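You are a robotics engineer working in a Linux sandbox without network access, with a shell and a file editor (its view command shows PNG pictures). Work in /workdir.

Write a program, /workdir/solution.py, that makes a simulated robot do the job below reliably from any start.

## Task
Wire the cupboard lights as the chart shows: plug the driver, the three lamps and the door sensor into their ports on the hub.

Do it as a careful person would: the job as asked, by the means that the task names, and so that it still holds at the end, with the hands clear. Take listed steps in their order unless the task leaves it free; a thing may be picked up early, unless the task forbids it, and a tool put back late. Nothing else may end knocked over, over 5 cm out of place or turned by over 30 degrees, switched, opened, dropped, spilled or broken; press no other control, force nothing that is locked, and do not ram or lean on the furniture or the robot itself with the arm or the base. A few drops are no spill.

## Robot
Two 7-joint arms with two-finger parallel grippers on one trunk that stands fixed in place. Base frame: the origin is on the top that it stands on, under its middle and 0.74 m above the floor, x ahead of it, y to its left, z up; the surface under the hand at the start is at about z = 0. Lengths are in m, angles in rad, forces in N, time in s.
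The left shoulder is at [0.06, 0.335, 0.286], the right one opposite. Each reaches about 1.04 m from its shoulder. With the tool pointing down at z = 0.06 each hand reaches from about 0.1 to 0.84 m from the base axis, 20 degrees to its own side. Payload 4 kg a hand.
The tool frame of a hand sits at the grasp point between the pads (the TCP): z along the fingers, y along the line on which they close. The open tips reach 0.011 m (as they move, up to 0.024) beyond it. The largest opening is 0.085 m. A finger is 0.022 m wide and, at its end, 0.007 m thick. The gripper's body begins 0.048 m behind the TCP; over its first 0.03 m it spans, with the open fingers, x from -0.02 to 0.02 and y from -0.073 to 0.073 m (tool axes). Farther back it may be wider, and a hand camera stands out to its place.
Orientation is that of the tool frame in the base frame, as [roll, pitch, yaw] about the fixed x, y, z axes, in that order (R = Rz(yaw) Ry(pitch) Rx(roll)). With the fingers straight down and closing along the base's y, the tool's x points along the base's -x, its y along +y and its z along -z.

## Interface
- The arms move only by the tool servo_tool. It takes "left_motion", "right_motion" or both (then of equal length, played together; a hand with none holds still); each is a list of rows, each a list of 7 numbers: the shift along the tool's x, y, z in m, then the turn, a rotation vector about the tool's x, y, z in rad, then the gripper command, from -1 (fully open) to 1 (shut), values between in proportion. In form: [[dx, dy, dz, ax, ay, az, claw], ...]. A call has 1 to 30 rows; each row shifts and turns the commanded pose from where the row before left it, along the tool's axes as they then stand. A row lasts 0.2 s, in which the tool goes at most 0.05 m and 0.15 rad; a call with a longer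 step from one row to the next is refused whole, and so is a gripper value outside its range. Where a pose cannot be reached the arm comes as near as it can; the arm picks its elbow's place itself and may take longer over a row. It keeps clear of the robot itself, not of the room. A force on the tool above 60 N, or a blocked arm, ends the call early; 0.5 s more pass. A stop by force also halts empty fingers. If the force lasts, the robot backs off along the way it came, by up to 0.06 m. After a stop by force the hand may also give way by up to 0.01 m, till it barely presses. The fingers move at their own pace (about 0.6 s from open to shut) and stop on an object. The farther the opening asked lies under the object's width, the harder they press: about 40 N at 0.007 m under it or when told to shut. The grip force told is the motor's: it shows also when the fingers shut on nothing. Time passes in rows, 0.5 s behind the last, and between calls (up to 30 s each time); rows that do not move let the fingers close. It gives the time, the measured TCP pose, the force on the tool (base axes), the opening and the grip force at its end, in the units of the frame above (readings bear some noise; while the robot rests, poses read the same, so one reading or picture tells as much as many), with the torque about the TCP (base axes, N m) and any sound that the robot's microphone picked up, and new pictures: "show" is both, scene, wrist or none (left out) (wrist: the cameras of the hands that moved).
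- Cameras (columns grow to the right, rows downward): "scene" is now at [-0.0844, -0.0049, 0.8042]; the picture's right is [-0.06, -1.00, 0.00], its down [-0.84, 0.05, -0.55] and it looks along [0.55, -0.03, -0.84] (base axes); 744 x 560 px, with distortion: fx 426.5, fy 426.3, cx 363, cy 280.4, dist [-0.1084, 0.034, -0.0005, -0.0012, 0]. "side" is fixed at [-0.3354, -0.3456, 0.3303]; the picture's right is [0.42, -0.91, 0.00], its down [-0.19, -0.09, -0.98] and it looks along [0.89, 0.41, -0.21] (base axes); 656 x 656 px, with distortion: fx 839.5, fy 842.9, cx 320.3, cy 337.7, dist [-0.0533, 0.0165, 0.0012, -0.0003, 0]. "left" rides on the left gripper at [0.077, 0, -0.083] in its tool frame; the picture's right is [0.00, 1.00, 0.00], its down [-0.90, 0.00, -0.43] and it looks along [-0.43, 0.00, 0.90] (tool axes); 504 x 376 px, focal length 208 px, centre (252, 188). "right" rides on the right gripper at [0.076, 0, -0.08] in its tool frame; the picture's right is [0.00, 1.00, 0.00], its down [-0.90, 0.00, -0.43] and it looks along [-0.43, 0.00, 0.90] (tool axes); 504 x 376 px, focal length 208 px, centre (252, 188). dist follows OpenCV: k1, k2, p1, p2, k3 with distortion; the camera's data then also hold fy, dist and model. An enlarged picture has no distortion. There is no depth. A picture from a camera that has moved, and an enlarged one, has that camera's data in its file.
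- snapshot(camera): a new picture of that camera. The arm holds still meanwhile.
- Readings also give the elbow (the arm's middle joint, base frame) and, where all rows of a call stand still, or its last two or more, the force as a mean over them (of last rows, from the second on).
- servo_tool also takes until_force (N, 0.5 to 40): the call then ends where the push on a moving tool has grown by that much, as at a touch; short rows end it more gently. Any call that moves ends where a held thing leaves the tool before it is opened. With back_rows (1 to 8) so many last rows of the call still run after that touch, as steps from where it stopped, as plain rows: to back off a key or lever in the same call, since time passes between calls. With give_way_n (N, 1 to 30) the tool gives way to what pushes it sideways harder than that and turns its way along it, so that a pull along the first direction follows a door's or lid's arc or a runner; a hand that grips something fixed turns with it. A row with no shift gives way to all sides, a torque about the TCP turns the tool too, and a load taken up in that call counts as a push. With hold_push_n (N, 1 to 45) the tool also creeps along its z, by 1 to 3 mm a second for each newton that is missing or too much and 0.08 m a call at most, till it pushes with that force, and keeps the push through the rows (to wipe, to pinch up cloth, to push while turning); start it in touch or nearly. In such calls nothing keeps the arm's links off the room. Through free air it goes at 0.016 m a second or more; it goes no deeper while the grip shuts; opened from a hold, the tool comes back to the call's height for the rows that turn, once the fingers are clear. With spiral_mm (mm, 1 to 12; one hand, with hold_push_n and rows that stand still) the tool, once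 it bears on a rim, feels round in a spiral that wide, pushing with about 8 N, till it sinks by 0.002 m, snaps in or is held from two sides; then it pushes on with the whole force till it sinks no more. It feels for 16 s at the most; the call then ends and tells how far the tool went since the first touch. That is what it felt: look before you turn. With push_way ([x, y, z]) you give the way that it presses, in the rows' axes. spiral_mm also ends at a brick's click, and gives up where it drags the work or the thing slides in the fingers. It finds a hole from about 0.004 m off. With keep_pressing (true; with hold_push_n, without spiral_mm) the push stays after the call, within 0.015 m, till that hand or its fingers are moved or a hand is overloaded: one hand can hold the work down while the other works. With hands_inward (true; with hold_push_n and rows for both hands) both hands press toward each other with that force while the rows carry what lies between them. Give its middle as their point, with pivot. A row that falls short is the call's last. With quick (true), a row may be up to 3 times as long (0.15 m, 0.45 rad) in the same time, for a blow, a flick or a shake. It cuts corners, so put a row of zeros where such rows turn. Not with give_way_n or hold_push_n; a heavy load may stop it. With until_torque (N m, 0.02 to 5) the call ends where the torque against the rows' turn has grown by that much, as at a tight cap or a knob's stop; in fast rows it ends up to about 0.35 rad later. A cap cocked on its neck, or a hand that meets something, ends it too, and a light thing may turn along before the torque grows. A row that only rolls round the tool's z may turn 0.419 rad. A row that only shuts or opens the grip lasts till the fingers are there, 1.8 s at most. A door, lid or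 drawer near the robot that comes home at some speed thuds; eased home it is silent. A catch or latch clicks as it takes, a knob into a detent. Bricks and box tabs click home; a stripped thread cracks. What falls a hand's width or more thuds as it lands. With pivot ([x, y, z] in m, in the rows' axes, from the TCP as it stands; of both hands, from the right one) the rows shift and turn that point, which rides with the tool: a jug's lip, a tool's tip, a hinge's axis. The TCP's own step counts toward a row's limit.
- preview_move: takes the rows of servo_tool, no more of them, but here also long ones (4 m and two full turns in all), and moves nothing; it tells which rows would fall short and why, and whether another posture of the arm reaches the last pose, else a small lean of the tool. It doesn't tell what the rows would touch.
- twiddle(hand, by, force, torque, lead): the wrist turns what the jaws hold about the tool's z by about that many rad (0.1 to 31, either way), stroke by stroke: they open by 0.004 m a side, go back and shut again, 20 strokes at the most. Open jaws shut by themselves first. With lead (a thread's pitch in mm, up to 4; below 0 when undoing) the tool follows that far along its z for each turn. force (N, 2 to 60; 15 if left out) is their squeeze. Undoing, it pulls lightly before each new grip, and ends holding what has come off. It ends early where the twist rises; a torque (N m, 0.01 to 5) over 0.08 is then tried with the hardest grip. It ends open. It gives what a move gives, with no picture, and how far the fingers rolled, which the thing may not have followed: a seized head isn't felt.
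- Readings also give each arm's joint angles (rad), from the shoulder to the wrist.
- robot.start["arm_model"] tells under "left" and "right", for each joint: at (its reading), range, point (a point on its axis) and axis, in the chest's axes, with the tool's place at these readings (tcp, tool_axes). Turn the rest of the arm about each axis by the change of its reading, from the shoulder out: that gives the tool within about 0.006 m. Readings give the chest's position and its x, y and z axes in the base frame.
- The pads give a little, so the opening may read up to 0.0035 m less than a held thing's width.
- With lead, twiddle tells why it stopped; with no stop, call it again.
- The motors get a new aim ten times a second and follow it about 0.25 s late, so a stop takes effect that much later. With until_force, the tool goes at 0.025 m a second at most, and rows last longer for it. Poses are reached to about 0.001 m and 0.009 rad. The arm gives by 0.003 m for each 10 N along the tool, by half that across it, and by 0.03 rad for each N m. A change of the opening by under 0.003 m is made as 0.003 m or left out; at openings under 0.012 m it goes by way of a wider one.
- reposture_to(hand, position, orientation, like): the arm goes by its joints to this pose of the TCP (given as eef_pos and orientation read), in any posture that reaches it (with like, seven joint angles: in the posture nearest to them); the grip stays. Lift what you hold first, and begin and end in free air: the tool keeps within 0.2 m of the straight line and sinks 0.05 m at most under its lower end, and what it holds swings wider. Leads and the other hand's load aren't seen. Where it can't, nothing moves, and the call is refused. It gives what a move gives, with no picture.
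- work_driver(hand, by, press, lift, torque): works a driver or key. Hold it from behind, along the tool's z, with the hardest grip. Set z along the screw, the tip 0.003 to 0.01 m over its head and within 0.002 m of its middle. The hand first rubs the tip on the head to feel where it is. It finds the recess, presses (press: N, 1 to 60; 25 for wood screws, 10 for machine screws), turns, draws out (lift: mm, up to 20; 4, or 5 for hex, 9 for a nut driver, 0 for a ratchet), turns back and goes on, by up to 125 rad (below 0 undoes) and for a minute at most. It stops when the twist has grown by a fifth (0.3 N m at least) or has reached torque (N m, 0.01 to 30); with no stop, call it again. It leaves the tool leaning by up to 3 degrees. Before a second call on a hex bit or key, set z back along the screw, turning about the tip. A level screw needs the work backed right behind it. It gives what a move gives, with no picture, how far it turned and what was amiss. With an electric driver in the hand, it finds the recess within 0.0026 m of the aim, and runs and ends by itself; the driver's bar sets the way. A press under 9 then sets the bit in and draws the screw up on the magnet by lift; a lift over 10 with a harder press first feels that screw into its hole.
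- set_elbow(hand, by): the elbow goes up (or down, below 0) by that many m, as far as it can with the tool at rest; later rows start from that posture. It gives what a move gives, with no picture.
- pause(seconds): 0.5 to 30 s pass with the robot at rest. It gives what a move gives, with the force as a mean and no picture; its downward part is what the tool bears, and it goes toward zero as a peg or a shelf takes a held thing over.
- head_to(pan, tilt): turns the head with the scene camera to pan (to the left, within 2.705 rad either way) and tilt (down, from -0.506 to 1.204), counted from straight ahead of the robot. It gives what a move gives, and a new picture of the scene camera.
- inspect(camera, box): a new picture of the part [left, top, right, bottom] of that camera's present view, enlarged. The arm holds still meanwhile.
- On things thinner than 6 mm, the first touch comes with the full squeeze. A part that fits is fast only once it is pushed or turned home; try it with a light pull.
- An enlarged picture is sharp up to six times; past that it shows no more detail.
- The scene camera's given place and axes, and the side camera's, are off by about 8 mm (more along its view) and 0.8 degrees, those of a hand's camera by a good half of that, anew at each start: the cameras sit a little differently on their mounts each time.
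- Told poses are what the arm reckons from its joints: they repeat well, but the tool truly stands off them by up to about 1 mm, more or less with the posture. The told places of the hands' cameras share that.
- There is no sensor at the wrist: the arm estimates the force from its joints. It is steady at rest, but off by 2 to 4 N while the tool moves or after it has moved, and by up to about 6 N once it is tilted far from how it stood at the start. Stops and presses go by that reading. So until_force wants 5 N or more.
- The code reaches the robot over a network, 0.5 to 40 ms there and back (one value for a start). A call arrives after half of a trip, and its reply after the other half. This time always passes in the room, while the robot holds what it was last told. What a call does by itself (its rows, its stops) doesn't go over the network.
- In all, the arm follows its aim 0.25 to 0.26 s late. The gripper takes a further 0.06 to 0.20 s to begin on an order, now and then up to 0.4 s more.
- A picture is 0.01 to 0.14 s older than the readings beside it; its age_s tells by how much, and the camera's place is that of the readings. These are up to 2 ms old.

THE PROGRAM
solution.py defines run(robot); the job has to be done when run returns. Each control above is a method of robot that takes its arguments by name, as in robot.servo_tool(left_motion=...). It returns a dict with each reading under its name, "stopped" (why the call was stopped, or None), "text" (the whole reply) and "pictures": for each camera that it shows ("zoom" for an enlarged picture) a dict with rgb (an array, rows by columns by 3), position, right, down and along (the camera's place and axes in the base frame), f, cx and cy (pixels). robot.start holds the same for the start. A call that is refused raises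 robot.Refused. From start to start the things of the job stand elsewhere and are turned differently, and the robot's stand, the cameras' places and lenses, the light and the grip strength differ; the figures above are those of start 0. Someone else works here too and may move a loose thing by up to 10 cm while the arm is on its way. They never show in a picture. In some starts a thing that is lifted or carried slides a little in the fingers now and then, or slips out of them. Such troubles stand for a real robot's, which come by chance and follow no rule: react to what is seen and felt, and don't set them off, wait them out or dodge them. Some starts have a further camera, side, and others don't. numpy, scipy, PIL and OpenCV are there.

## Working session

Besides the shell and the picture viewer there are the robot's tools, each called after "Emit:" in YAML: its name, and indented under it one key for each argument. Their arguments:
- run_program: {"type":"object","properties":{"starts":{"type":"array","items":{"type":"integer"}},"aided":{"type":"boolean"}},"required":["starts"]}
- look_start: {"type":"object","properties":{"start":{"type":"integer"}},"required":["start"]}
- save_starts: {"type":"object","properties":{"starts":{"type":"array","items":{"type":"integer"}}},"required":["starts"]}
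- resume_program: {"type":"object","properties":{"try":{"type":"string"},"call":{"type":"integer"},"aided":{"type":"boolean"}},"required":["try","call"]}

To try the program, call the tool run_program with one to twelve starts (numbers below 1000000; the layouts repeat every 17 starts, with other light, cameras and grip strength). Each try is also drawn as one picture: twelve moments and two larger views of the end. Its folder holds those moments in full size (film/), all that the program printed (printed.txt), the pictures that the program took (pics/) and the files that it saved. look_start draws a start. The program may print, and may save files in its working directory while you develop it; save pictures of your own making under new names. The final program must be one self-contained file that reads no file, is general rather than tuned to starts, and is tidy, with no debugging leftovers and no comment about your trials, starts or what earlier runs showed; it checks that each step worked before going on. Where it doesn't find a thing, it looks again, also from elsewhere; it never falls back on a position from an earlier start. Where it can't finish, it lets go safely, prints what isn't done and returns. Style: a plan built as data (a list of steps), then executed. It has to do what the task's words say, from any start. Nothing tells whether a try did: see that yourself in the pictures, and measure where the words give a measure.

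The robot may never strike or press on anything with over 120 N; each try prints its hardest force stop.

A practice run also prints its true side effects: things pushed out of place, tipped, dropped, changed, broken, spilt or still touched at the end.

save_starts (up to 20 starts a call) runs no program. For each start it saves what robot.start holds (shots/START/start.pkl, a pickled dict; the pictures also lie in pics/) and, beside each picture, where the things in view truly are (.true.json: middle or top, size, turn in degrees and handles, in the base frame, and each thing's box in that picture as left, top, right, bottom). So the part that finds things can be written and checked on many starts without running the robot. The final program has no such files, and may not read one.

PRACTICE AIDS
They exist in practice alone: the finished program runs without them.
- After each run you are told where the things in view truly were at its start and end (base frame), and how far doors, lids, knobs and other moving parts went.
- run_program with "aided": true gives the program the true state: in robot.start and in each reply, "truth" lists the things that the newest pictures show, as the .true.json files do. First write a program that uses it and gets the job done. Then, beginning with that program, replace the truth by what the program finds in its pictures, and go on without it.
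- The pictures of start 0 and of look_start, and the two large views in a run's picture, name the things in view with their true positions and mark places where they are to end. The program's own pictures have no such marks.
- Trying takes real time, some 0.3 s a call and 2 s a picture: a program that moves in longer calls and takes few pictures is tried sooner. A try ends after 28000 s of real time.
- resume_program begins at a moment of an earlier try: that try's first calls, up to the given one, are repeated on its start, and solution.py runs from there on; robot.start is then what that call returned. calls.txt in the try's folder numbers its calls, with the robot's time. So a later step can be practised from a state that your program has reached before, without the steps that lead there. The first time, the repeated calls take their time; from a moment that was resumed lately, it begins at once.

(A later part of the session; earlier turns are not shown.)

View /workdir/v/m0.png

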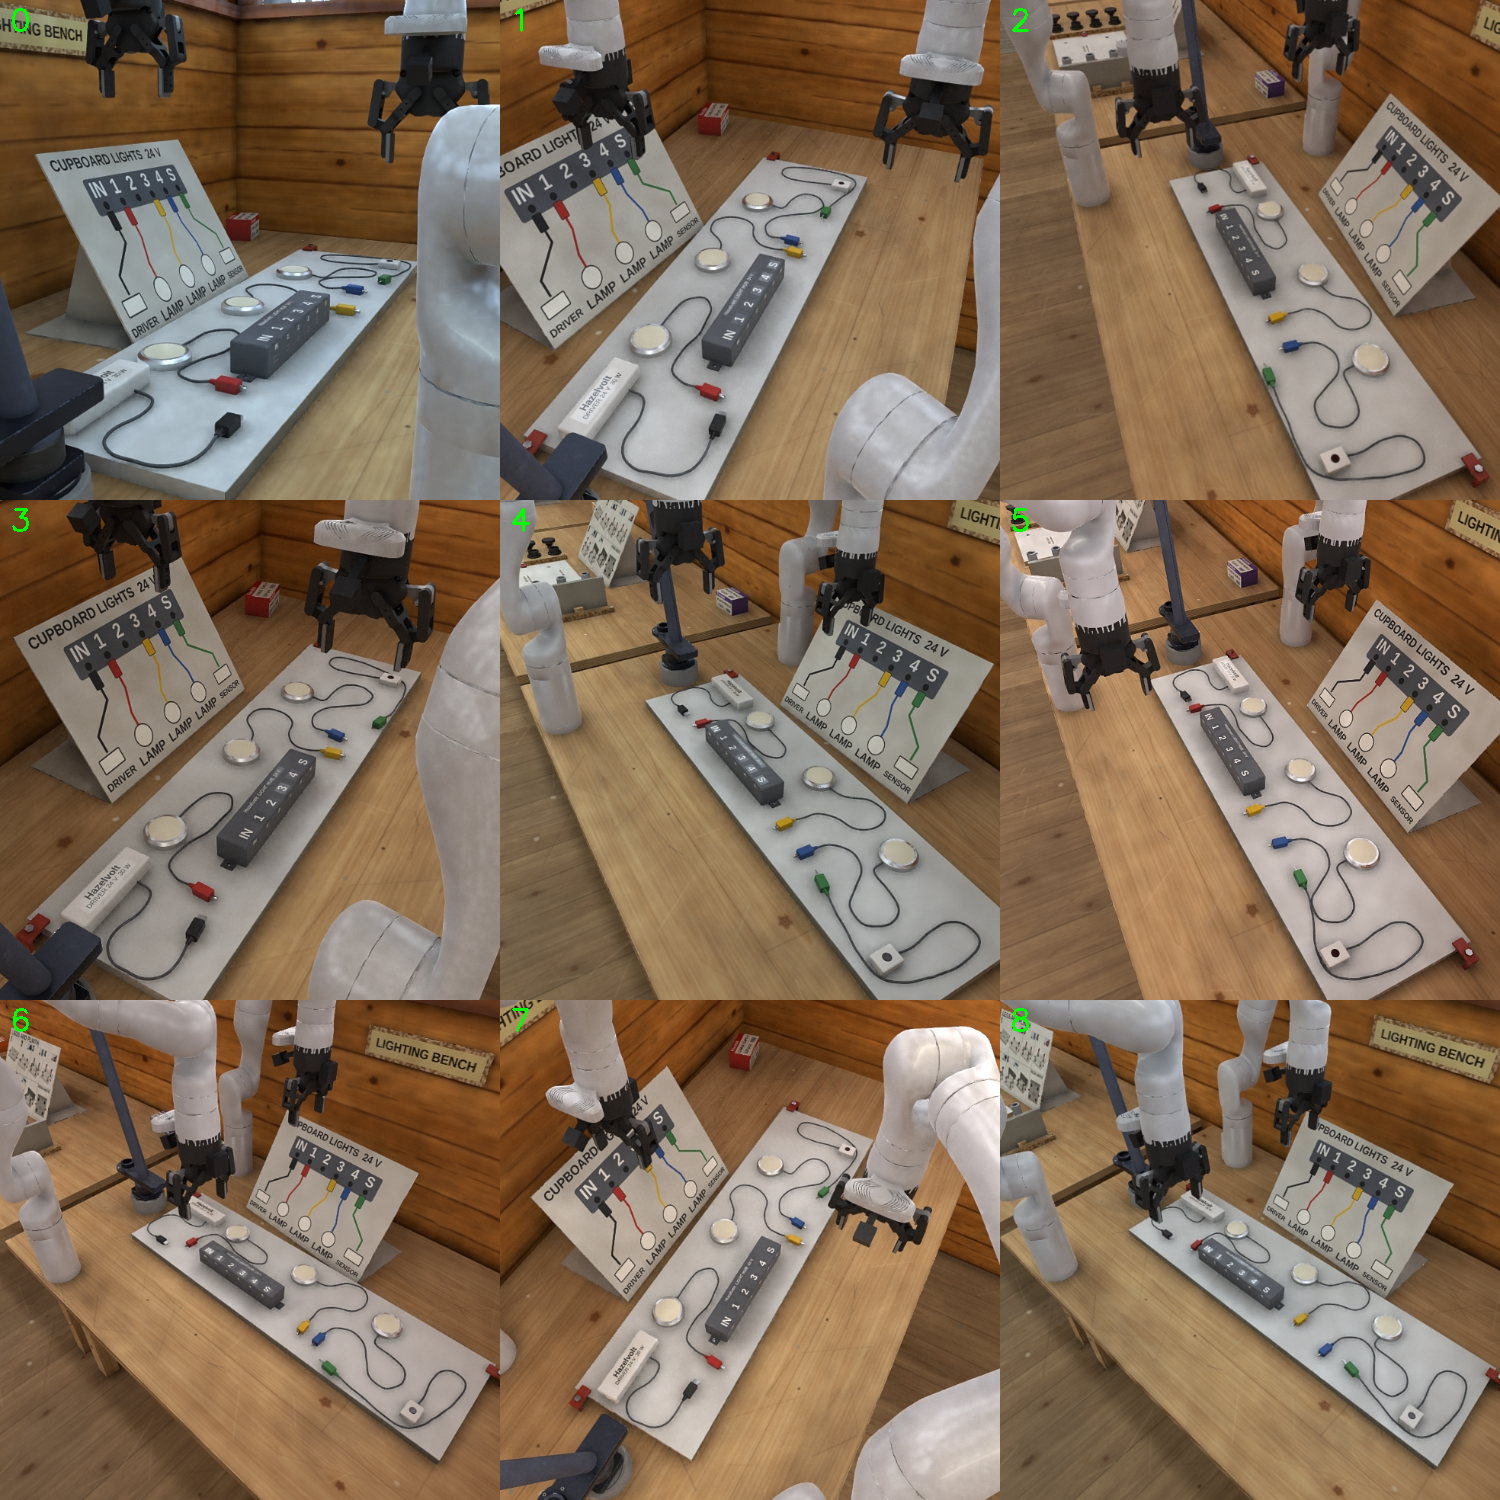

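View /workdir/v/m1.png

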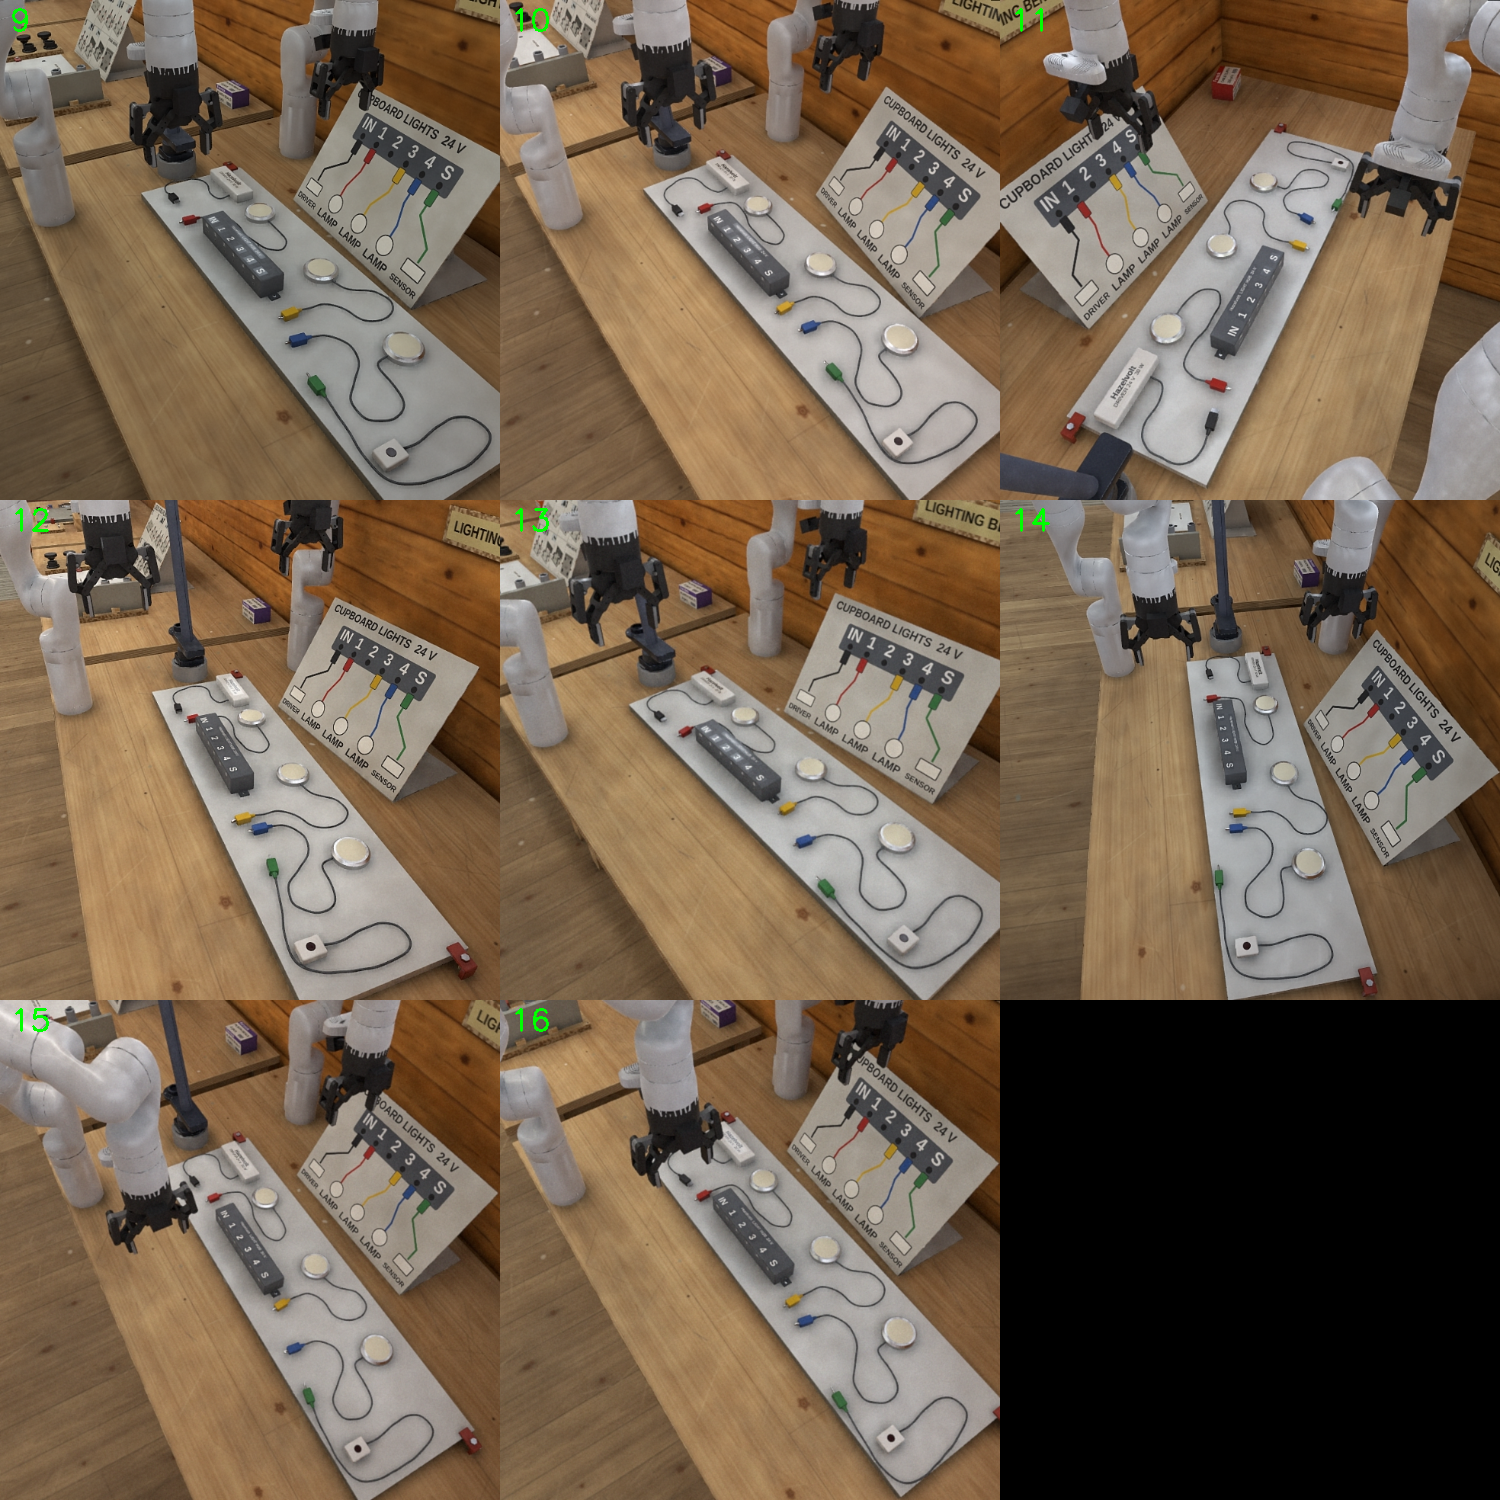

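```bash
cd /workdir; mkdir -p dev; cat > dev/base.py <<'EOF'
import numpy as np, pickle, time
from scipy.spatial.transform import Rotation as Rot
def A(*v): return np.array(v,float)
def down(yaw_deg, lean_deg=0.0):
    """tool x points at yaw; lean about the tool's y"""
    a=np.radians(yaw_deg)
    x=A(np.cos(a),np.sin(a),0); z=A(0,0,-1)
    return np.c_[x,np.cross(z,x),z]@Rot.from_rotvec([0,np.radians(lean_deg),0]).as_matrix()
class Dev:
    def __init__(s,robot):
        s.r=robot; s.last=robot.start; s.grip={'left':-1,'right':-1}; s.n=0; s.log=[]
    def pose(s,h='right'):
        return np.array(s.last[h+'_eef_pos']),Rot.from_euler('xyz',s.last[h+'_orientation']).as_matrix()
    def call(s,name,**k):
        t=time.time()
        o=getattr(s.r,name)(**k)
        if 'right_eef_pos' in o: s.last=o
        s.dt=time.time()-t
        return o
    def brief(s,tag='',h='right'):
        o=s.last
        print(tag,'t',o['t'],'p',o[h+'_eef_pos'],'o',o[h+'_orientation'],'F',o[h+'_wrist_force'],'w',o[h+'_width'],o[h+'_grip_force'],'q',o[h+'_joint angles'],o['stopped'],'dt %.1f'%s.dt,flush=True)
    def move(s,p,R=None,h='right',grip=None,step=0.04,turn=0.14,**k):
        p0,R0=s.pose(h)
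        if R is None: R=R0
        if grip is not None: s.grip[h]=grip
        rv=Rot.from_matrix(R0.T@R).as_rotvec()
        n=int(max(1,np.ceil(np.linalg.norm(p-p0)/step),np.ceil(np.linalg.norm(rv)/turn)))
        rows=[]
        for i in range(n):
            Ri=R0@Rot.from_rotvec(rv*i/n).as_matrix()
            rows.append([*(Ri.T@(p-p0)/n),*(rv/n),s.grip[h]])
        rows=[[float(x) for x in r] for r in rows]
        for i in range(0,n,30):
            o=s.call('servo_tool',**{h+'_motion':rows[i:i+30]},**k)
        return o
    def keep(s,o,tag):
        pickle.dump(o,open(f'{tag}.pkl','wb'))
    def snap(s,tag,cam='right'):
        o=s.call('snapshot',camera=cam); o['pose']=s.pose('right' if cam not in('left',) else 'left'); s.keep(o,tag); return o
    def zoom(s,tag,box,cam='right'):
        o=s.call('inspect',camera=cam,box=[int(b) for b in box]); o['pose']=s.pose('right' if cam not in('left',) else 'left'); s.keep(o,tag); return o
def cam_project(c,P):
    d=np.asarray(P,float)-c['position']
    return np.stack([d@c['right']/(d@c['along'])*c['f']+c['cx'],d@c['down']/(d@c['along'])*c['f']+c['cy']],-1)
EOF
cat > solution.py <<'EOF'
import sys,os
sys.path.insert(0,'/workdir/dev')
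from base import *
def run(robot):
    print(os.getcwd())
    d=Dev(robot)
    T={t['name']:t for t in robot.start['truth']} if isinstance(robot.start['truth'],list) else robot.start['truth']
    print(T)
    d.move(A(0.45,-0.12,0.2),down(90)); d.brief()
    o=d.snap('a0'); print(o['text'], list(o), d.dt)
    d.move(A(0.45,-0.12,0.15),down(0)); d.brief()
    d.move(A(0.44,-0.12,0.09),down(-90)); d.brief()
    o=d.snap('a1')
    o=d.zoom('a2',[60,60,444,250]); print(o['text'],list(o),{k:(v if k!='rgb' else v.shape) for k,v in o['pictures']['zoom'].items()},d.dt)
    d.move(A(0.37,-0.13,0.07),down(-90,-30)); d.brief()
    o=d.snap('a3')
    o=d.zoom('a4',[170,130,338,256]);print(o['text'],list(o),{k:(v if k!='rgb' else v.shape) for k,v in o['pictures']['zoom'].items()},d.dt)
    d.move(A(0.50,-0.13,0.07),down(-90,-30)); d.brief()
    o=d.zoom('a5',[170,130,338,256])
    d.move(A(0.27,-0.06,0.09),down(-90,0)); d.brief()
    o=d.snap('a6')
    for n in ['left lamp plug','driver plug']:
        u,v=cam_project(o['pictures']['right'],T[n]['centre'])
        d.zoom('a7'+n[0],[u-42,v-32,u+42,v+32])
EOF
```

```text
(no output)
```

Emit:
run_program:
  starts: [0]
  aided: true

```text
start 0: the program ran to its end; ended at 14 s after 15 calls; force stops 0; side effects: none; picture: runs/002_start0/film.png
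truly, at the start (base frame, m): driver lead middle [0.139, -0.021, 0.02]; driver plug middle [0.187, -0.087, 0.025], turned -91.0 degrees; left lamp lead middle [0.362, 0.03, 0.02]; left lamp plug middle [0.266, -0.051, 0.025], turned 178.0 degrees; middle lamp lead middle [0.635, 0.041, 0.02]; middle lamp plug middle [0.589, -0.093, 0.025], turned -179.0 degrees; right lamp lead middle [0.799, -0.021, 0.02]; right lamp plug middle [0.704, -0.075, 0.025], turned 173.0 degrees; sensor lead middle [0.927, -0.041, 0.02]; sensor plug middle [0.786, -0.1, 0.025], turned 80.0 degrees; wiring chart middle [0.556, 0.244, 0.133], turned 3.0 degrees
truly, at the end (base frame, m): driver lead middle [0.139, -0.021, 0.02]; driver plug middle [0.187, -0.087, 0.025], turned -91.0 degrees; left lamp lead middle [0.362, 0.03, 0.02]; left lamp plug middle [0.266, -0.051, 0.025], turned 178.0 degrees; middle lamp lead middle [0.635, 0.041, 0.02]; middle lamp plug middle [0.589, -0.093, 0.025], turned -179.0 degrees; right lamp lead middle [0.799, -0.021, 0.02]; right lamp plug middle [0.704, -0.075, 0.025], turned 173.0 degrees; sensor lead middle [0.927, -0.041, 0.02]; sensor plug middle [0.786, -0.1, 0.025], turned 80.0 degrees; wiring chart middle [0.556, 0.244, 0.133], turned 3.0 degrees
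75, 0.025], 'size': [0.016, 0.014, 0.038], 'yaw': 173.0, 'tilt': 90, 'foot_top_z': [0.018, 0.032]}, 'sensor lead': {'name': 'sensor lead', 'centre': [0.927, -0.041, 0.02], 'corners': [[0.814, -0.105, 0.025], [0.946, -0.119, 0.02], [0.968, 0.033, 0.02], [0.93, 0.065, 0.02]], 'top_z': 0.025}, 'sensor plug': {'name': 'sensor plug', 'centre': [0.786, -0.1, 0.025], 'size': [0.016, 0.014, 0.042], 'yaw': 80.0, 'tilt': 90, 'foot_top_z': [0.018, 0.032]}, 'wiring chart': {'name': 'wiring chart', 'centre': [0.556, 0.244, 0.133], 'size': [0.42, 0.193, 0.265], 'yaw': 3.0, 'tilt': 0, 'foot_top_z': [0.0, 0.265]}}
 t 3.0 p [0.4504, -0.1198, 0.1998] o [-3.14, 0.0, 1.567] F [-0.2, -1.6, -0.8] w 0.0851 0.1 q [0.122, 0.487, -0.545, 1.665, 0.279, 1.07, 0.817] None dt 2.0
taken ['stopped', 'text', 'taken', 'truth', 'pictures', 'pose'] 0.9064643383026123
 t 6.0 p [0.4494, -0.1196, 0.1493] o [3.142, -0.003, 0.002] F [-0.7, -1.2, -0.8] w 0.0851 0.1 q [0.41, 0.496, -0.12, 1.761, 0.077, 0.887, -0.562] None dt 1.9
 t 8.9 p [0.4403, -0.1202, 0.0908] o [-3.142, -0.002, -1.576] F [1.1, 0.1, -1.5] w 0.0851 0.0 q [0.712, 0.585, 0.304, 1.862, -0.248, 0.733, -1.847] None dt 2.9
1.31 times; it has an f, cx and cy of its own ['stopped', 'text', '1.31 times; it has an f, cx and cy of its own', 'truth', 'pictures', 'pose'] {'position': array([ 0.4411, -0.1957,  0.1712]), 'right': array([-1.0e+00,  2.9e-03,  5.0e-04]), 'down': array([0.0029, 0.9027, 0.4303]), 'along': array([ 7.000e-04,  4.303e-01, -9.027e-01]), 'f': 273.5, 'cx': 252.0, 'cy': 231.3, 'age_s': 0.039, 'rgb': (376, 504, 3)} 0.5729598999023438
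 t 10.5 p [0.3695, -0.1309, 0.07] o [-3.138, 0.518, -1.562] F [-1.3, -1.4, 0.6] w 0.0851 0.1 q [-0.262, 0.651, -0.552, 2.279, -0.784, 0.267, -0.984] None dt 1.1
2.98 times; it has an f, cx and cy of its own ['stopped', 'text', '2.98 times; it has an f, cx and cy of its own', 'truth', 'pictures', 'pose'] {'position': array([ 0.3711, -0.2361,  0.1019]), 'right': array([-1.    , -0.008 , -0.0024]), 'down': array([-0.0065,  0.5684,  0.8228]), 'along': array([-0.0052,  0.8228, -0.5684]), 'f': 621.7, 'cx': 246.0, 'cy': 173.1, 'age_s': 0.036, 'rgb': (376, 504, 3)} 0.6511664390563965
 t 12.1 p [0.5005, -0.1295, 0.0687] o [3.137, 0.529, -1.571] F [-1.3, -0.5, -0.7] w 0.0851 0.1 q [-0.096, 0.747, -0.288, 1.855, -0.621, 0.593, -1.155] None dt 1.0
 t 14.1 p [0.2701, -0.0595, 0.0908] o [-3.133, 0.003, -1.578] F [-0.2, 0.1, -0.9] w 0.0851 0.1 q [1.133, 0.436, 0.291, 2.168, -0.223, 0.557, -2.257] None dt 1.2
```

```bash
cd /workdir; ls runs/002_start0 runs/002_start0/*/; head -c 300 runs/002_start0/printed.txt; cat runs/002_start0/calls.txt | cut -c1-200; cat > dev/mont.py <<'EOF'
import sys,cv2,numpy as np
def mont(ims,out,cols=3,labels=None,scale=1):
    h=max(i.shape[0] for i in ims); w=max(i.shape[1] for i in ims)
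    o=[]
    for k,i in enumerate(ims):
        c=np.zeros((h,w,3),np.uint8); c[:i.shape[0],:i.shape[1]]=i
        if scale!=1: c=cv2.resize(c,None,fx=scale,fy=scale,interpolation=cv2.INTER_CUBIC if scale>1 else cv2.INTER_AREA)
        if labels: cv2.putText(c,str(labels[k]),(4,14),0,0.45,(0,255,0),1)
        o.append(c)
    while len(o)%cols: o.append(o[0]*0)
    cv2.imwrite(out,np.vstack([np.hstack(o[i:i+cols]) for i in range(0,len(o),cols)]))
if __name__=='__main__':
    cols=int(sys.argv[1]); sc=float(sys.argv[2]); fs=sys.argv[3:]
    mont([cv2.imread(f) for f in fs],'/workdir/v/m.png',cols,[f.split('/')[-1] for f in fs],sc)
EOF
python3 dev/mont.py 3 1.2 runs/002_start0/pics/0{0[1-9],1}*.png
```

```text
runs/002_start0:
a0.pkl
a1.pkl
a2.pkl
a3.pkl
a4.pkl
a5.pkl
a6.pkl
a7d.pkl
a7l.pkl
calls.txt
film
film.png
pics
printed.txt
solution.py

runs/002_start0/film/:
00_0s.png
01_0s.png
02_6s.png
03_6s.png
04_6s.png
05_6s.png
06_12s.png
07_12s.png
08_12s.png
09_12s.png
10_14s.png
11_14s.png

runs/002_start0/pics/:
000_left.json
000_left.png
000_right.json
000_right.png
000_scene.json
000_scene.png
000_side.json
000_side.png
002_right.json
002_right.png
006_right.json
006_right.png
007_zoom.json
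007_zoom.png
009_right.json
009_right.png
010_zoom.json
010_zoom.png
013_zoom.json
013_zoom.png
015_right.json
015_right.png
016_zoom.json
016_zoom.png
017_zoom.json
017_zoom.png
/workdir/runs/002_start0
{'driver lead': {'name': 'driver lead', 'centre': [0.139, -0.021, 0.02], 'corners': [[0.098, -0.061, 0.02], [0.161, -0.086, 0.025], [0.21, 0.042, 0.024], [0.118, 0.013, 0.02]], 'top_z': 0.025}, 'driver plug': {'name': 'driver plug', 'centre': [0.187, -0.087, 0.025], 'size': 1 3.0 s servo_tool
2 3.0 s snapshot
3 6.0 s servo_tool
4 8.9 s servo_tool
5 9.0 s snapshot
6 9.0 s inspect
7 10.5 s servo_tool
8 10.6 s snapshot
9 10.6 s inspect
10 12.1 s servo_tool
11 12.1 s inspect
12 14.1 s servo_tool
13 14.1 s snapshot
14 14.1 s inspect
15 14.2 s inspect
```

View /workdir/v/m.png

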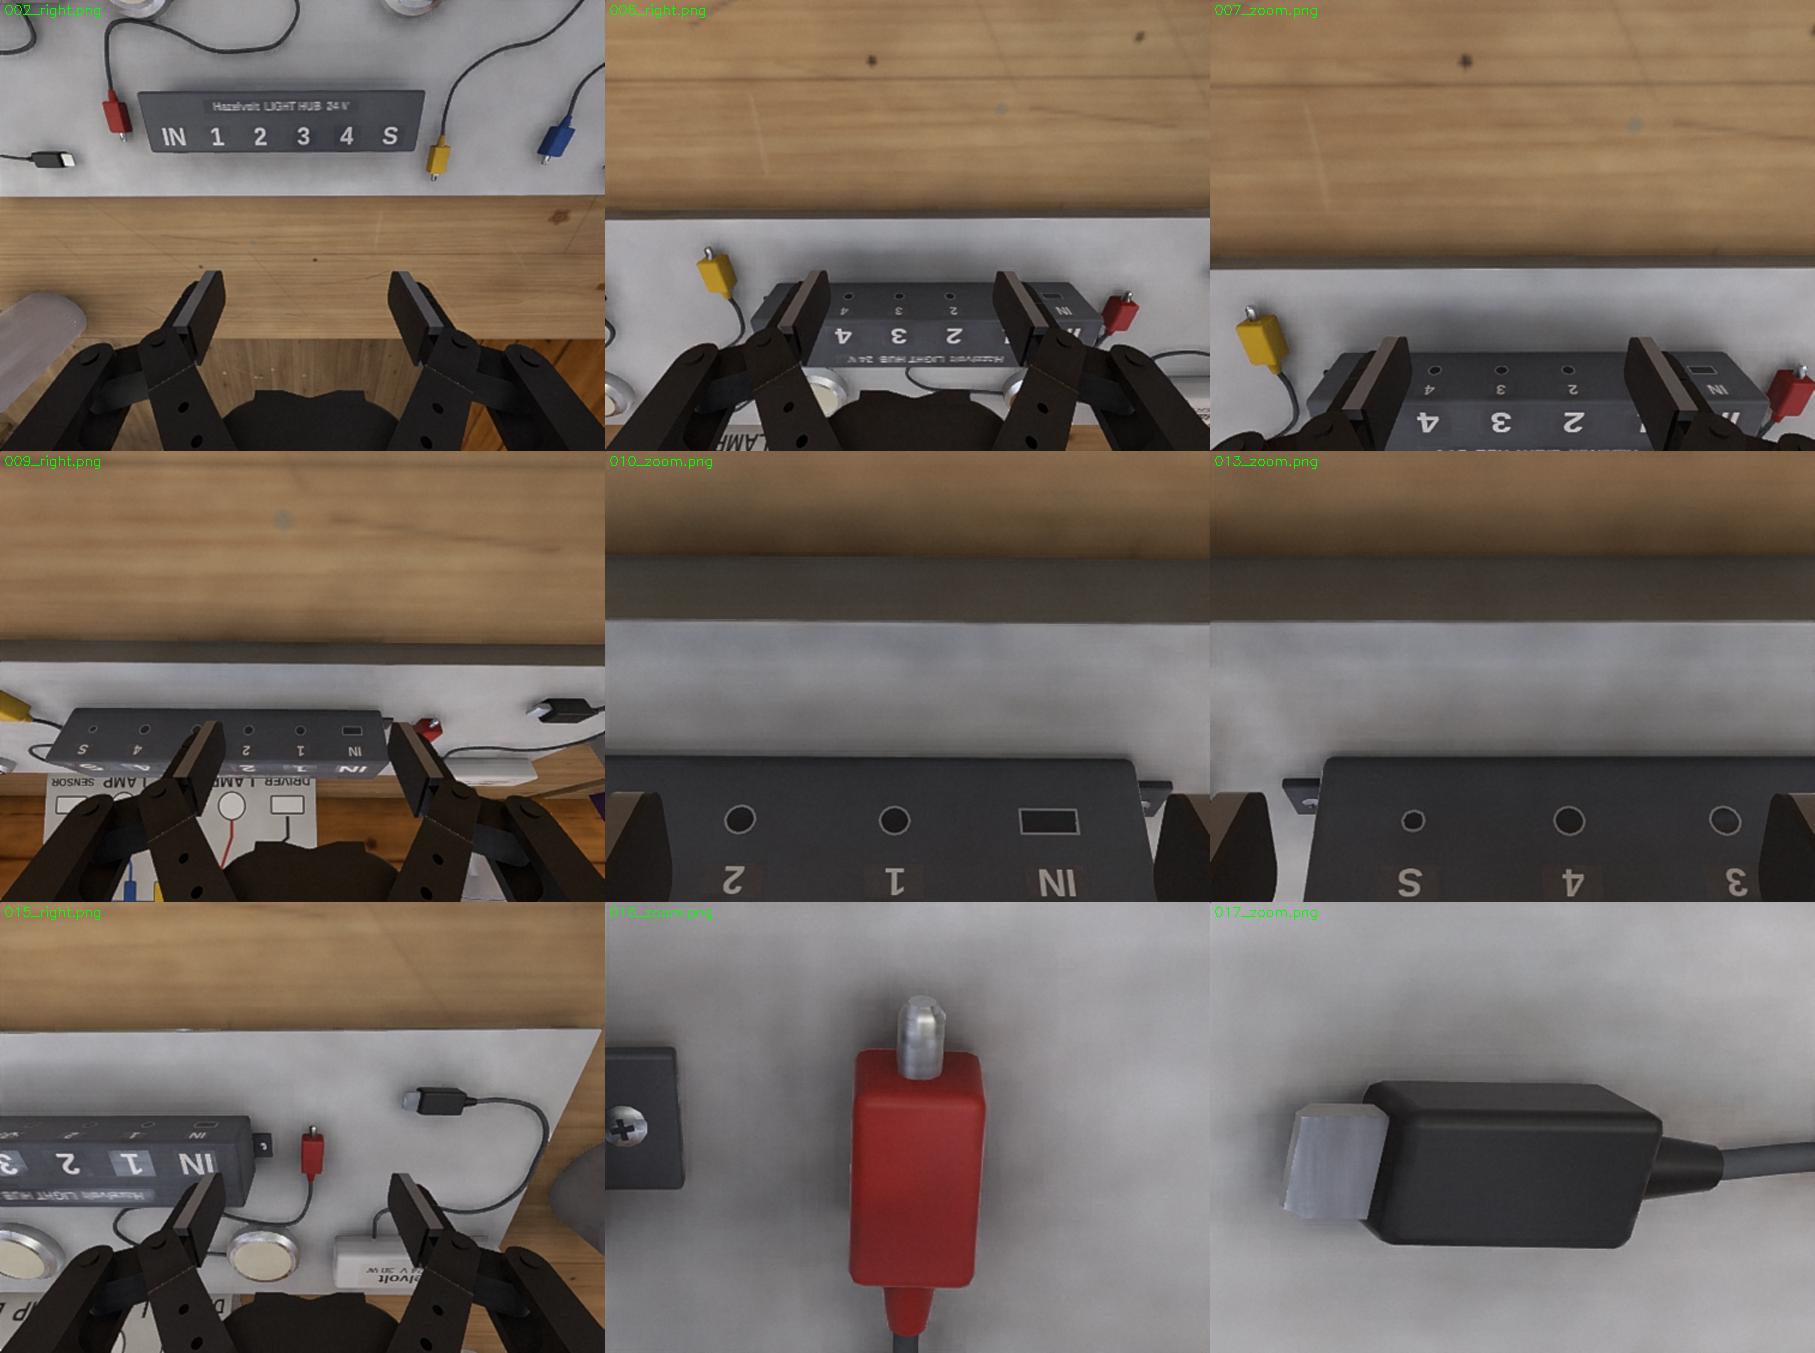

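```bash
cd /workdir; cat > dev/m1.py <<'EOF'
import pickle,numpy as np,cv2,sys
sys.path.insert(0,'dev')
from base import *
L=lambda n:list(pickle.load(open(f'runs/002_start0/{n}.pkl','rb'))['pictures'].values())[0]
def ray(c,u,v):
    d=c['along']+(u-c['cx'])/c['f']*c['right']+(v-c['cy'])/c['f']*c['down']; return d/np.linalg.norm(d)
def tri(obs):
    M=0;b=0
    for c,u,v in obs:
        d=ray(c,u,v);P=np.eye(3)-np.outer(d,d);M=M+P;b=b+P@c['position']
    return np.linalg.solve(M,b)
def px(x,y): return ((x%605)/1.2,(y%451.2)/1.2)
a1,a2,a3,a4,a5,a6=[L('a%d'%i) for i in range(1,7)]
print('IN',tri([(a2,*px(1701,370)),(a4,*px(1049,821)),(a6,*px(205,1124))]))
print('2',tri([(a2,*px(1568,370)),(a4,*px(740,819))]))
print('3',tri([(a2,*px(1501,370)),(a5,*px(1725,821))]))
print('4',tri([(a2,*px(1435,370)),(a5,*px(1569,821)),(a3,*px(145,729))]))
print('S',tri([(a5,*px(1413,821)),(a3,*px(93,729))]))
# rectified top view
d=pickle.load(open('shots/14/start.pkl','rb'));c=d['pictures']['side']
X,Y=np.meshgrid(np.arange(0.05,1.05,.0006),np.arange(0.16,-.2,-.0006))
P=np.stack([X,Y,X*0+.02],-1)-c['position']
x=P@c['right']/(P@c['along']);y=P@c['down']/(P@c['along']);r=x*x+y*y;k=1+c['dist'][0]*r+c['dist'][1]*r*r
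im=cv2.remap(c['rgb'][...,::-1],(x*k*c['f']+c['cx']).astype('f4'),(y*k*c['fy']+c['cy']).astype('f4'),cv2.INTER_CUBIC)
for i in range(1,11): cv2.line(im,(int((i/10-.05)/.0006),0),(int((i/10-.05)/.0006),15),(0,255,0))
cv2.imwrite('v/m.png',im)
EOF
python3 dev/m1.py
```

```text
IN [ 0.3343878  -0.06944976  0.02977794]
2 [ 0.40919784 -0.07223132  0.03258201]
3 [ 0.44918173 -0.07436162  0.03448873]
4 [ 0.48406109 -0.06916364  0.03138633]
S [ 0.52362329 -0.06188313  0.03001107]
```

View /workdir/v/m.png

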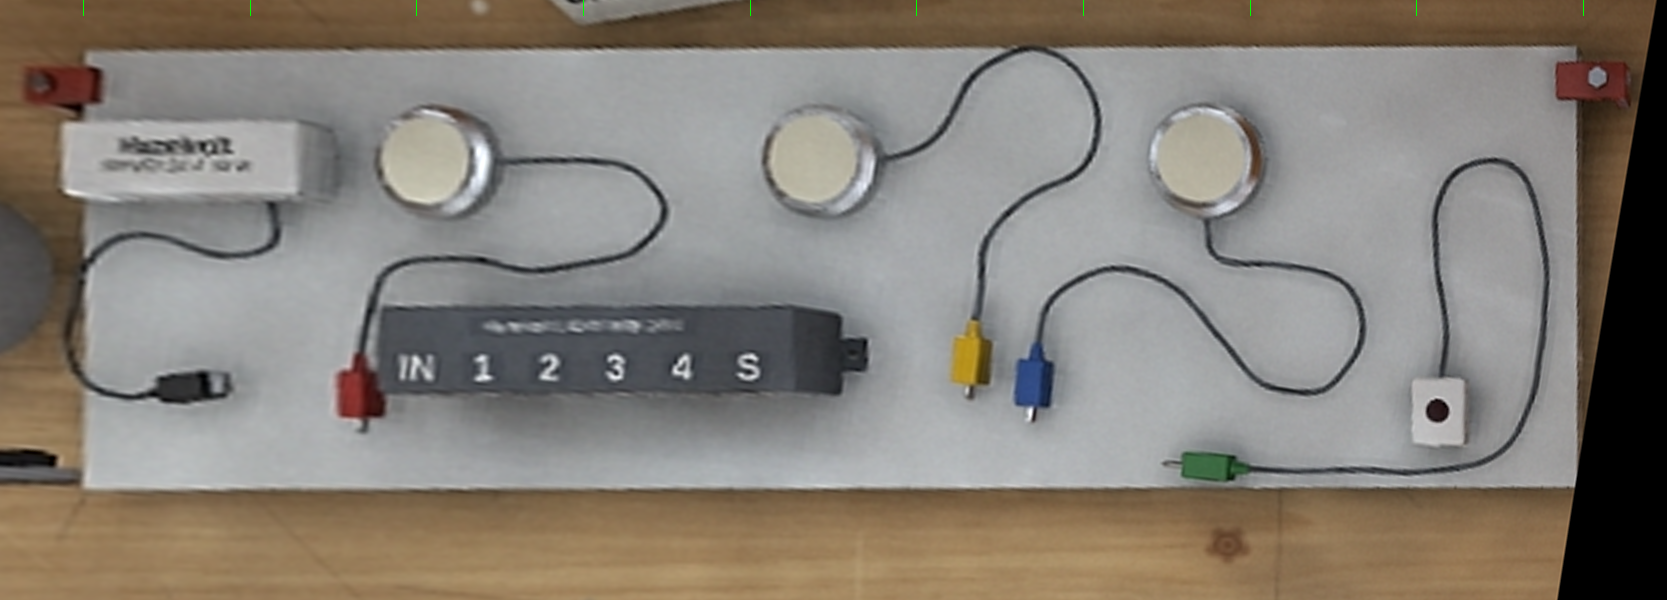

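```bash
cd /workdir; cat > dev/vis.py <<'EOF'
import numpy as np, cv2
from scipy.spatial.transform import Rotation
from scipy.optimize import least_squares
UP=np.array([0.,0,1])
def vec(*v): return np.array(v,float)
def turn(rv): return Rotation.from_rotvec(rv).as_matrix()
def level(angle): return vec(np.cos(angle),np.sin(angle),0)
class View:
    def __init__(s,pic):
        s.rgb=np.asarray(pic['rgb'],np.float32)
        s.at=np.array(pic['position'],float)
        s.axes=Rotation.from_matrix(np.c_[pic['right'],pic['down'],pic['along']]).as_matrix()
        s.f=vec(pic['f'],pic.get('fy',pic['f'])); s.c=vec(pic['cx'],pic['cy'])
        s.dist=np.array(pic.get('dist',np.zeros(5)),float)
    def project(s,P):
        d=(np.asarray(P)-s.at)@s.axes
        z=np.maximum(d[...,2],1e-3); x=d[...,0]/z; y=d[...,1]/z
        if s.dist.any():
            k1,k2,p1,p2,k3=s.dist
            r=np.minimum(x*x+y*y,2.5); k=1+r*(k1+r*(k2+r*k3))
            x,y=x*k+2*p1*x*y+p2*(r+2*x*x),y*k+p1*(r+2*y*y)+2*p2*x*y
        return np.stack([x,y],-1)*s.f+s.c-0.5
    def sample(s,P,img=None):
        uv=s.project(P).astype('f4')
        h,w=s.rgb.shape[:2]
        ok=(uv[...,0]>=0)&(uv[...,0]<=w-1)&(uv[...,1]>=0)&(uv[...,1]<=h-1)
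        return cv2.remap(s.rgb if img is None else img,uv[...,0],uv[...,1],cv2.INTER_LINEAR,borderMode=cv2.BORDER_REPLICATE),ok
def grid(origin,a,b,ra,rb,res):
    u=np.arange(ra[0],ra[1]+res/2,res); v=np.arange(rb[0],rb[1]+res/2,res)
    return origin+u[None,:,None]*a+v[:,None,None]*b
def disc(n):
    n=int(round(n))|1
    return cv2.getStructuringElement(cv2.MORPH_ELLIPSE,(n,n))
EOF
cat > dev/t_hub.py <<'EOF'
import sys,pickle; sys.path.insert(0,'dev')
from vis import *; from mont import mont
def find_hub(view,dbg=None):
    res=.002
    G=grid(vec(0,0,.05),vec(1,0,0),vec(0,-1,0),(0.05,1.05),(-.4,.4),res)
    im,ok=view.sample(G)
    grey=im.mean(2); sat=(im.max(2)-im.min(2))/(im.max(2)+8)
    pale=ok&(sat<.2)
    white=np.percentile(grey[pale],80)
    dark=(ok&(grey<.66*white)&(sat<.3)).astype('u1')
    m=cv2.morphologyEx(dark,cv2.MORPH_OPEN,disc(3))
    m=cv2.morphologyEx(m,cv2.MORPH_CLOSE,disc(5))
    for c in cv2.findContours(m,cv2.RETR_EXTERNAL,cv2.CHAIN_APPROX_SIMPLE)[0]: cv2.drawContours(m,[c],0,1,-1)
    m=cv2.morphologyEx(m,cv2.MORPH_OPEN,disc(.03/res))
    out=[]
    for c in cv2.findContours(m,cv2.RETR_EXTERNAL,cv2.CHAIN_APPROX_NONE)[0]:
        (u,v),(a,b),ang=cv2.minAreaRect(c)
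        if a<b: a,b,ang=b,a,ang-90
        if .2<a*res<.3 and .035<b*res<.075:
            out.append((G[int(v),int(u)].round(3),round(a*res,3),round(b*res,3),round(-ang,1)))
    im[m>0,1]+=60
    dbg.append(im[100:300,:,::-1].clip(0,255).astype('u1'))
    return out
D=[]
for s in range(17):
    d=pickle.load(open(f'shots/{s}/start.pkl','rb'))
    print(s,find_hub(View(d['pictures']['scene']),D))
mont(D,'v/m.png',3)
EOF
python3 dev/t_hub.py
```

```text
0 [(array([ 0.434, -0.054,  0.05 ]), 0.276, 0.054, -0.0)]
1 [(array([ 0.424, -0.032,  0.05 ]), 0.26, 0.054, -0.0)]
2 [(array([ 0.404, -0.048,  0.05 ]), 0.252, 0.054, 1.2)]
3 [(array([ 0.43 , -0.038,  0.05 ]), 0.276, 0.054, -0.0)]
4 [(array([ 0.41 , -0.056,  0.05 ]), 0.26, 0.06, -0.0)]
5 [(array([ 0.432, -0.036,  0.05 ]), 0.274, 0.053, 1.5)]
6 [(array([ 0.42 , -0.042,  0.05 ]), 0.26, 0.052, -0.0)]
7 [(array([ 0.44, -0.04,  0.05]), 0.273, 0.056, -2.0)]
8 [(array([ 0.428, -0.048,  0.05 ]), 0.268, 0.055, -1.2)]
9 [(array([ 0.436, -0.046,  0.05 ]), 0.276, 0.064, -0.0)]
10 [(array([ 0.43 , -0.038,  0.05 ]), 0.276, 0.055, 0.8)]
11 [(array([ 0.868, -0.366,  0.05 ]), 0.222, 0.066, -0.0), (array([ 0.412, -0.06 ,  0.05 ]), 0.252, 0.054, -0.0)]
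12 [(array([ 0.39 , -0.042,  0.05 ]), 0.24, 0.052, -0.0)]
13 [(array([ 0.422, -0.052,  0.05 ]), 0.27, 0.061, -1.8)]
14 [(array([ 0.396, -0.04 ,  0.05 ]), 0.268, 0.058, 1.1)]
15 [(array([ 0.424, -0.05 ,  0.05 ]), 0.274, 0.054, -0.0)]
16 [(array([ 0.408, -0.058,  0.05 ]), 0.272, 0.056, 1.0)]
```

```bash
cd /workdir; cat > solution.py <<'EOF'
import sys,os
sys.path.insert(0,'/workdir/dev')
from base import *
CAM=A(0.076,0,-0.08)
def look(target,yaw,elev,dist):
    R=down(yaw,-(64.5-elev))
    al=R@A(-0.4305,0,0.9026)
    return target-al*dist-R@CAM,R
def run(robot):
    d=Dev(robot)
    T={t['name']:t for t in robot.start['truth']}
    hub=A(0.425,-0.045,0.055); face=A(0.425,-0.07,0.032)
    d.move(A(0.43,-0.12,0.2),down(90)); d.brief()
    k=0
    def shot(box):
        nonlocal k
        d.brief(str(k)); d.zoom('v%d'%k,box); k+=1
    d.move(A(0.425,-0.125,0.12),down(90)); shot([52,0,452,200])
    d.snap('f_open')
    d.move(*look(hub,90,64.5,0.17)); shot([72,53,432,323])
    d.move(*look(hub,90,90,0.2)); shot([102,76,402,300])
    d.move(A(0.35,-0.05,0.16),down(0)); shot([102,0,402,224])
    d.move(*look(hub,-90,64.5,0.18)); shot([72,53,432,323])
    d.move(*look(face,-90,35,0.19)); shot([102,76,402,300])
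    d.move(*look(face+A(-.06,0,0),-90,35,0.17)); shot([162,121,342,255])
    d.move(*look(face+A(.06,0,0),-90,35,0.17)); shot([162,121,342,255])
    d.move(*look(face,-120,45,0.19)); shot([102,76,402,300])
    d.move(*look(face,-60,45,0.19)); shot([102,76,402,300])
    d.move(*look(A(0.5,0.24,0.14),-90,25,0.42)); d.snap('chart'); d.brief()
    d.move(A(0.43,-0.12,0.2),down(-90))
    for n in ['left lamp plug','sensor plug']:
        c=A(*T[n]['centre'])
        d.move(c+A(-0.08,0,0.12) if n[0]=='s' else c+A(0,0.04,0.12),down(0 if n[0]=='s' else -90)); d.brief()
        o=d.snap('p'+n[0])
        u,v=cam_project(o['pictures']['right'],c)
        d.zoom('pz'+n[0],[u-42,v-32,u+42,v+32])
EOF
```

```text
(no output)
```

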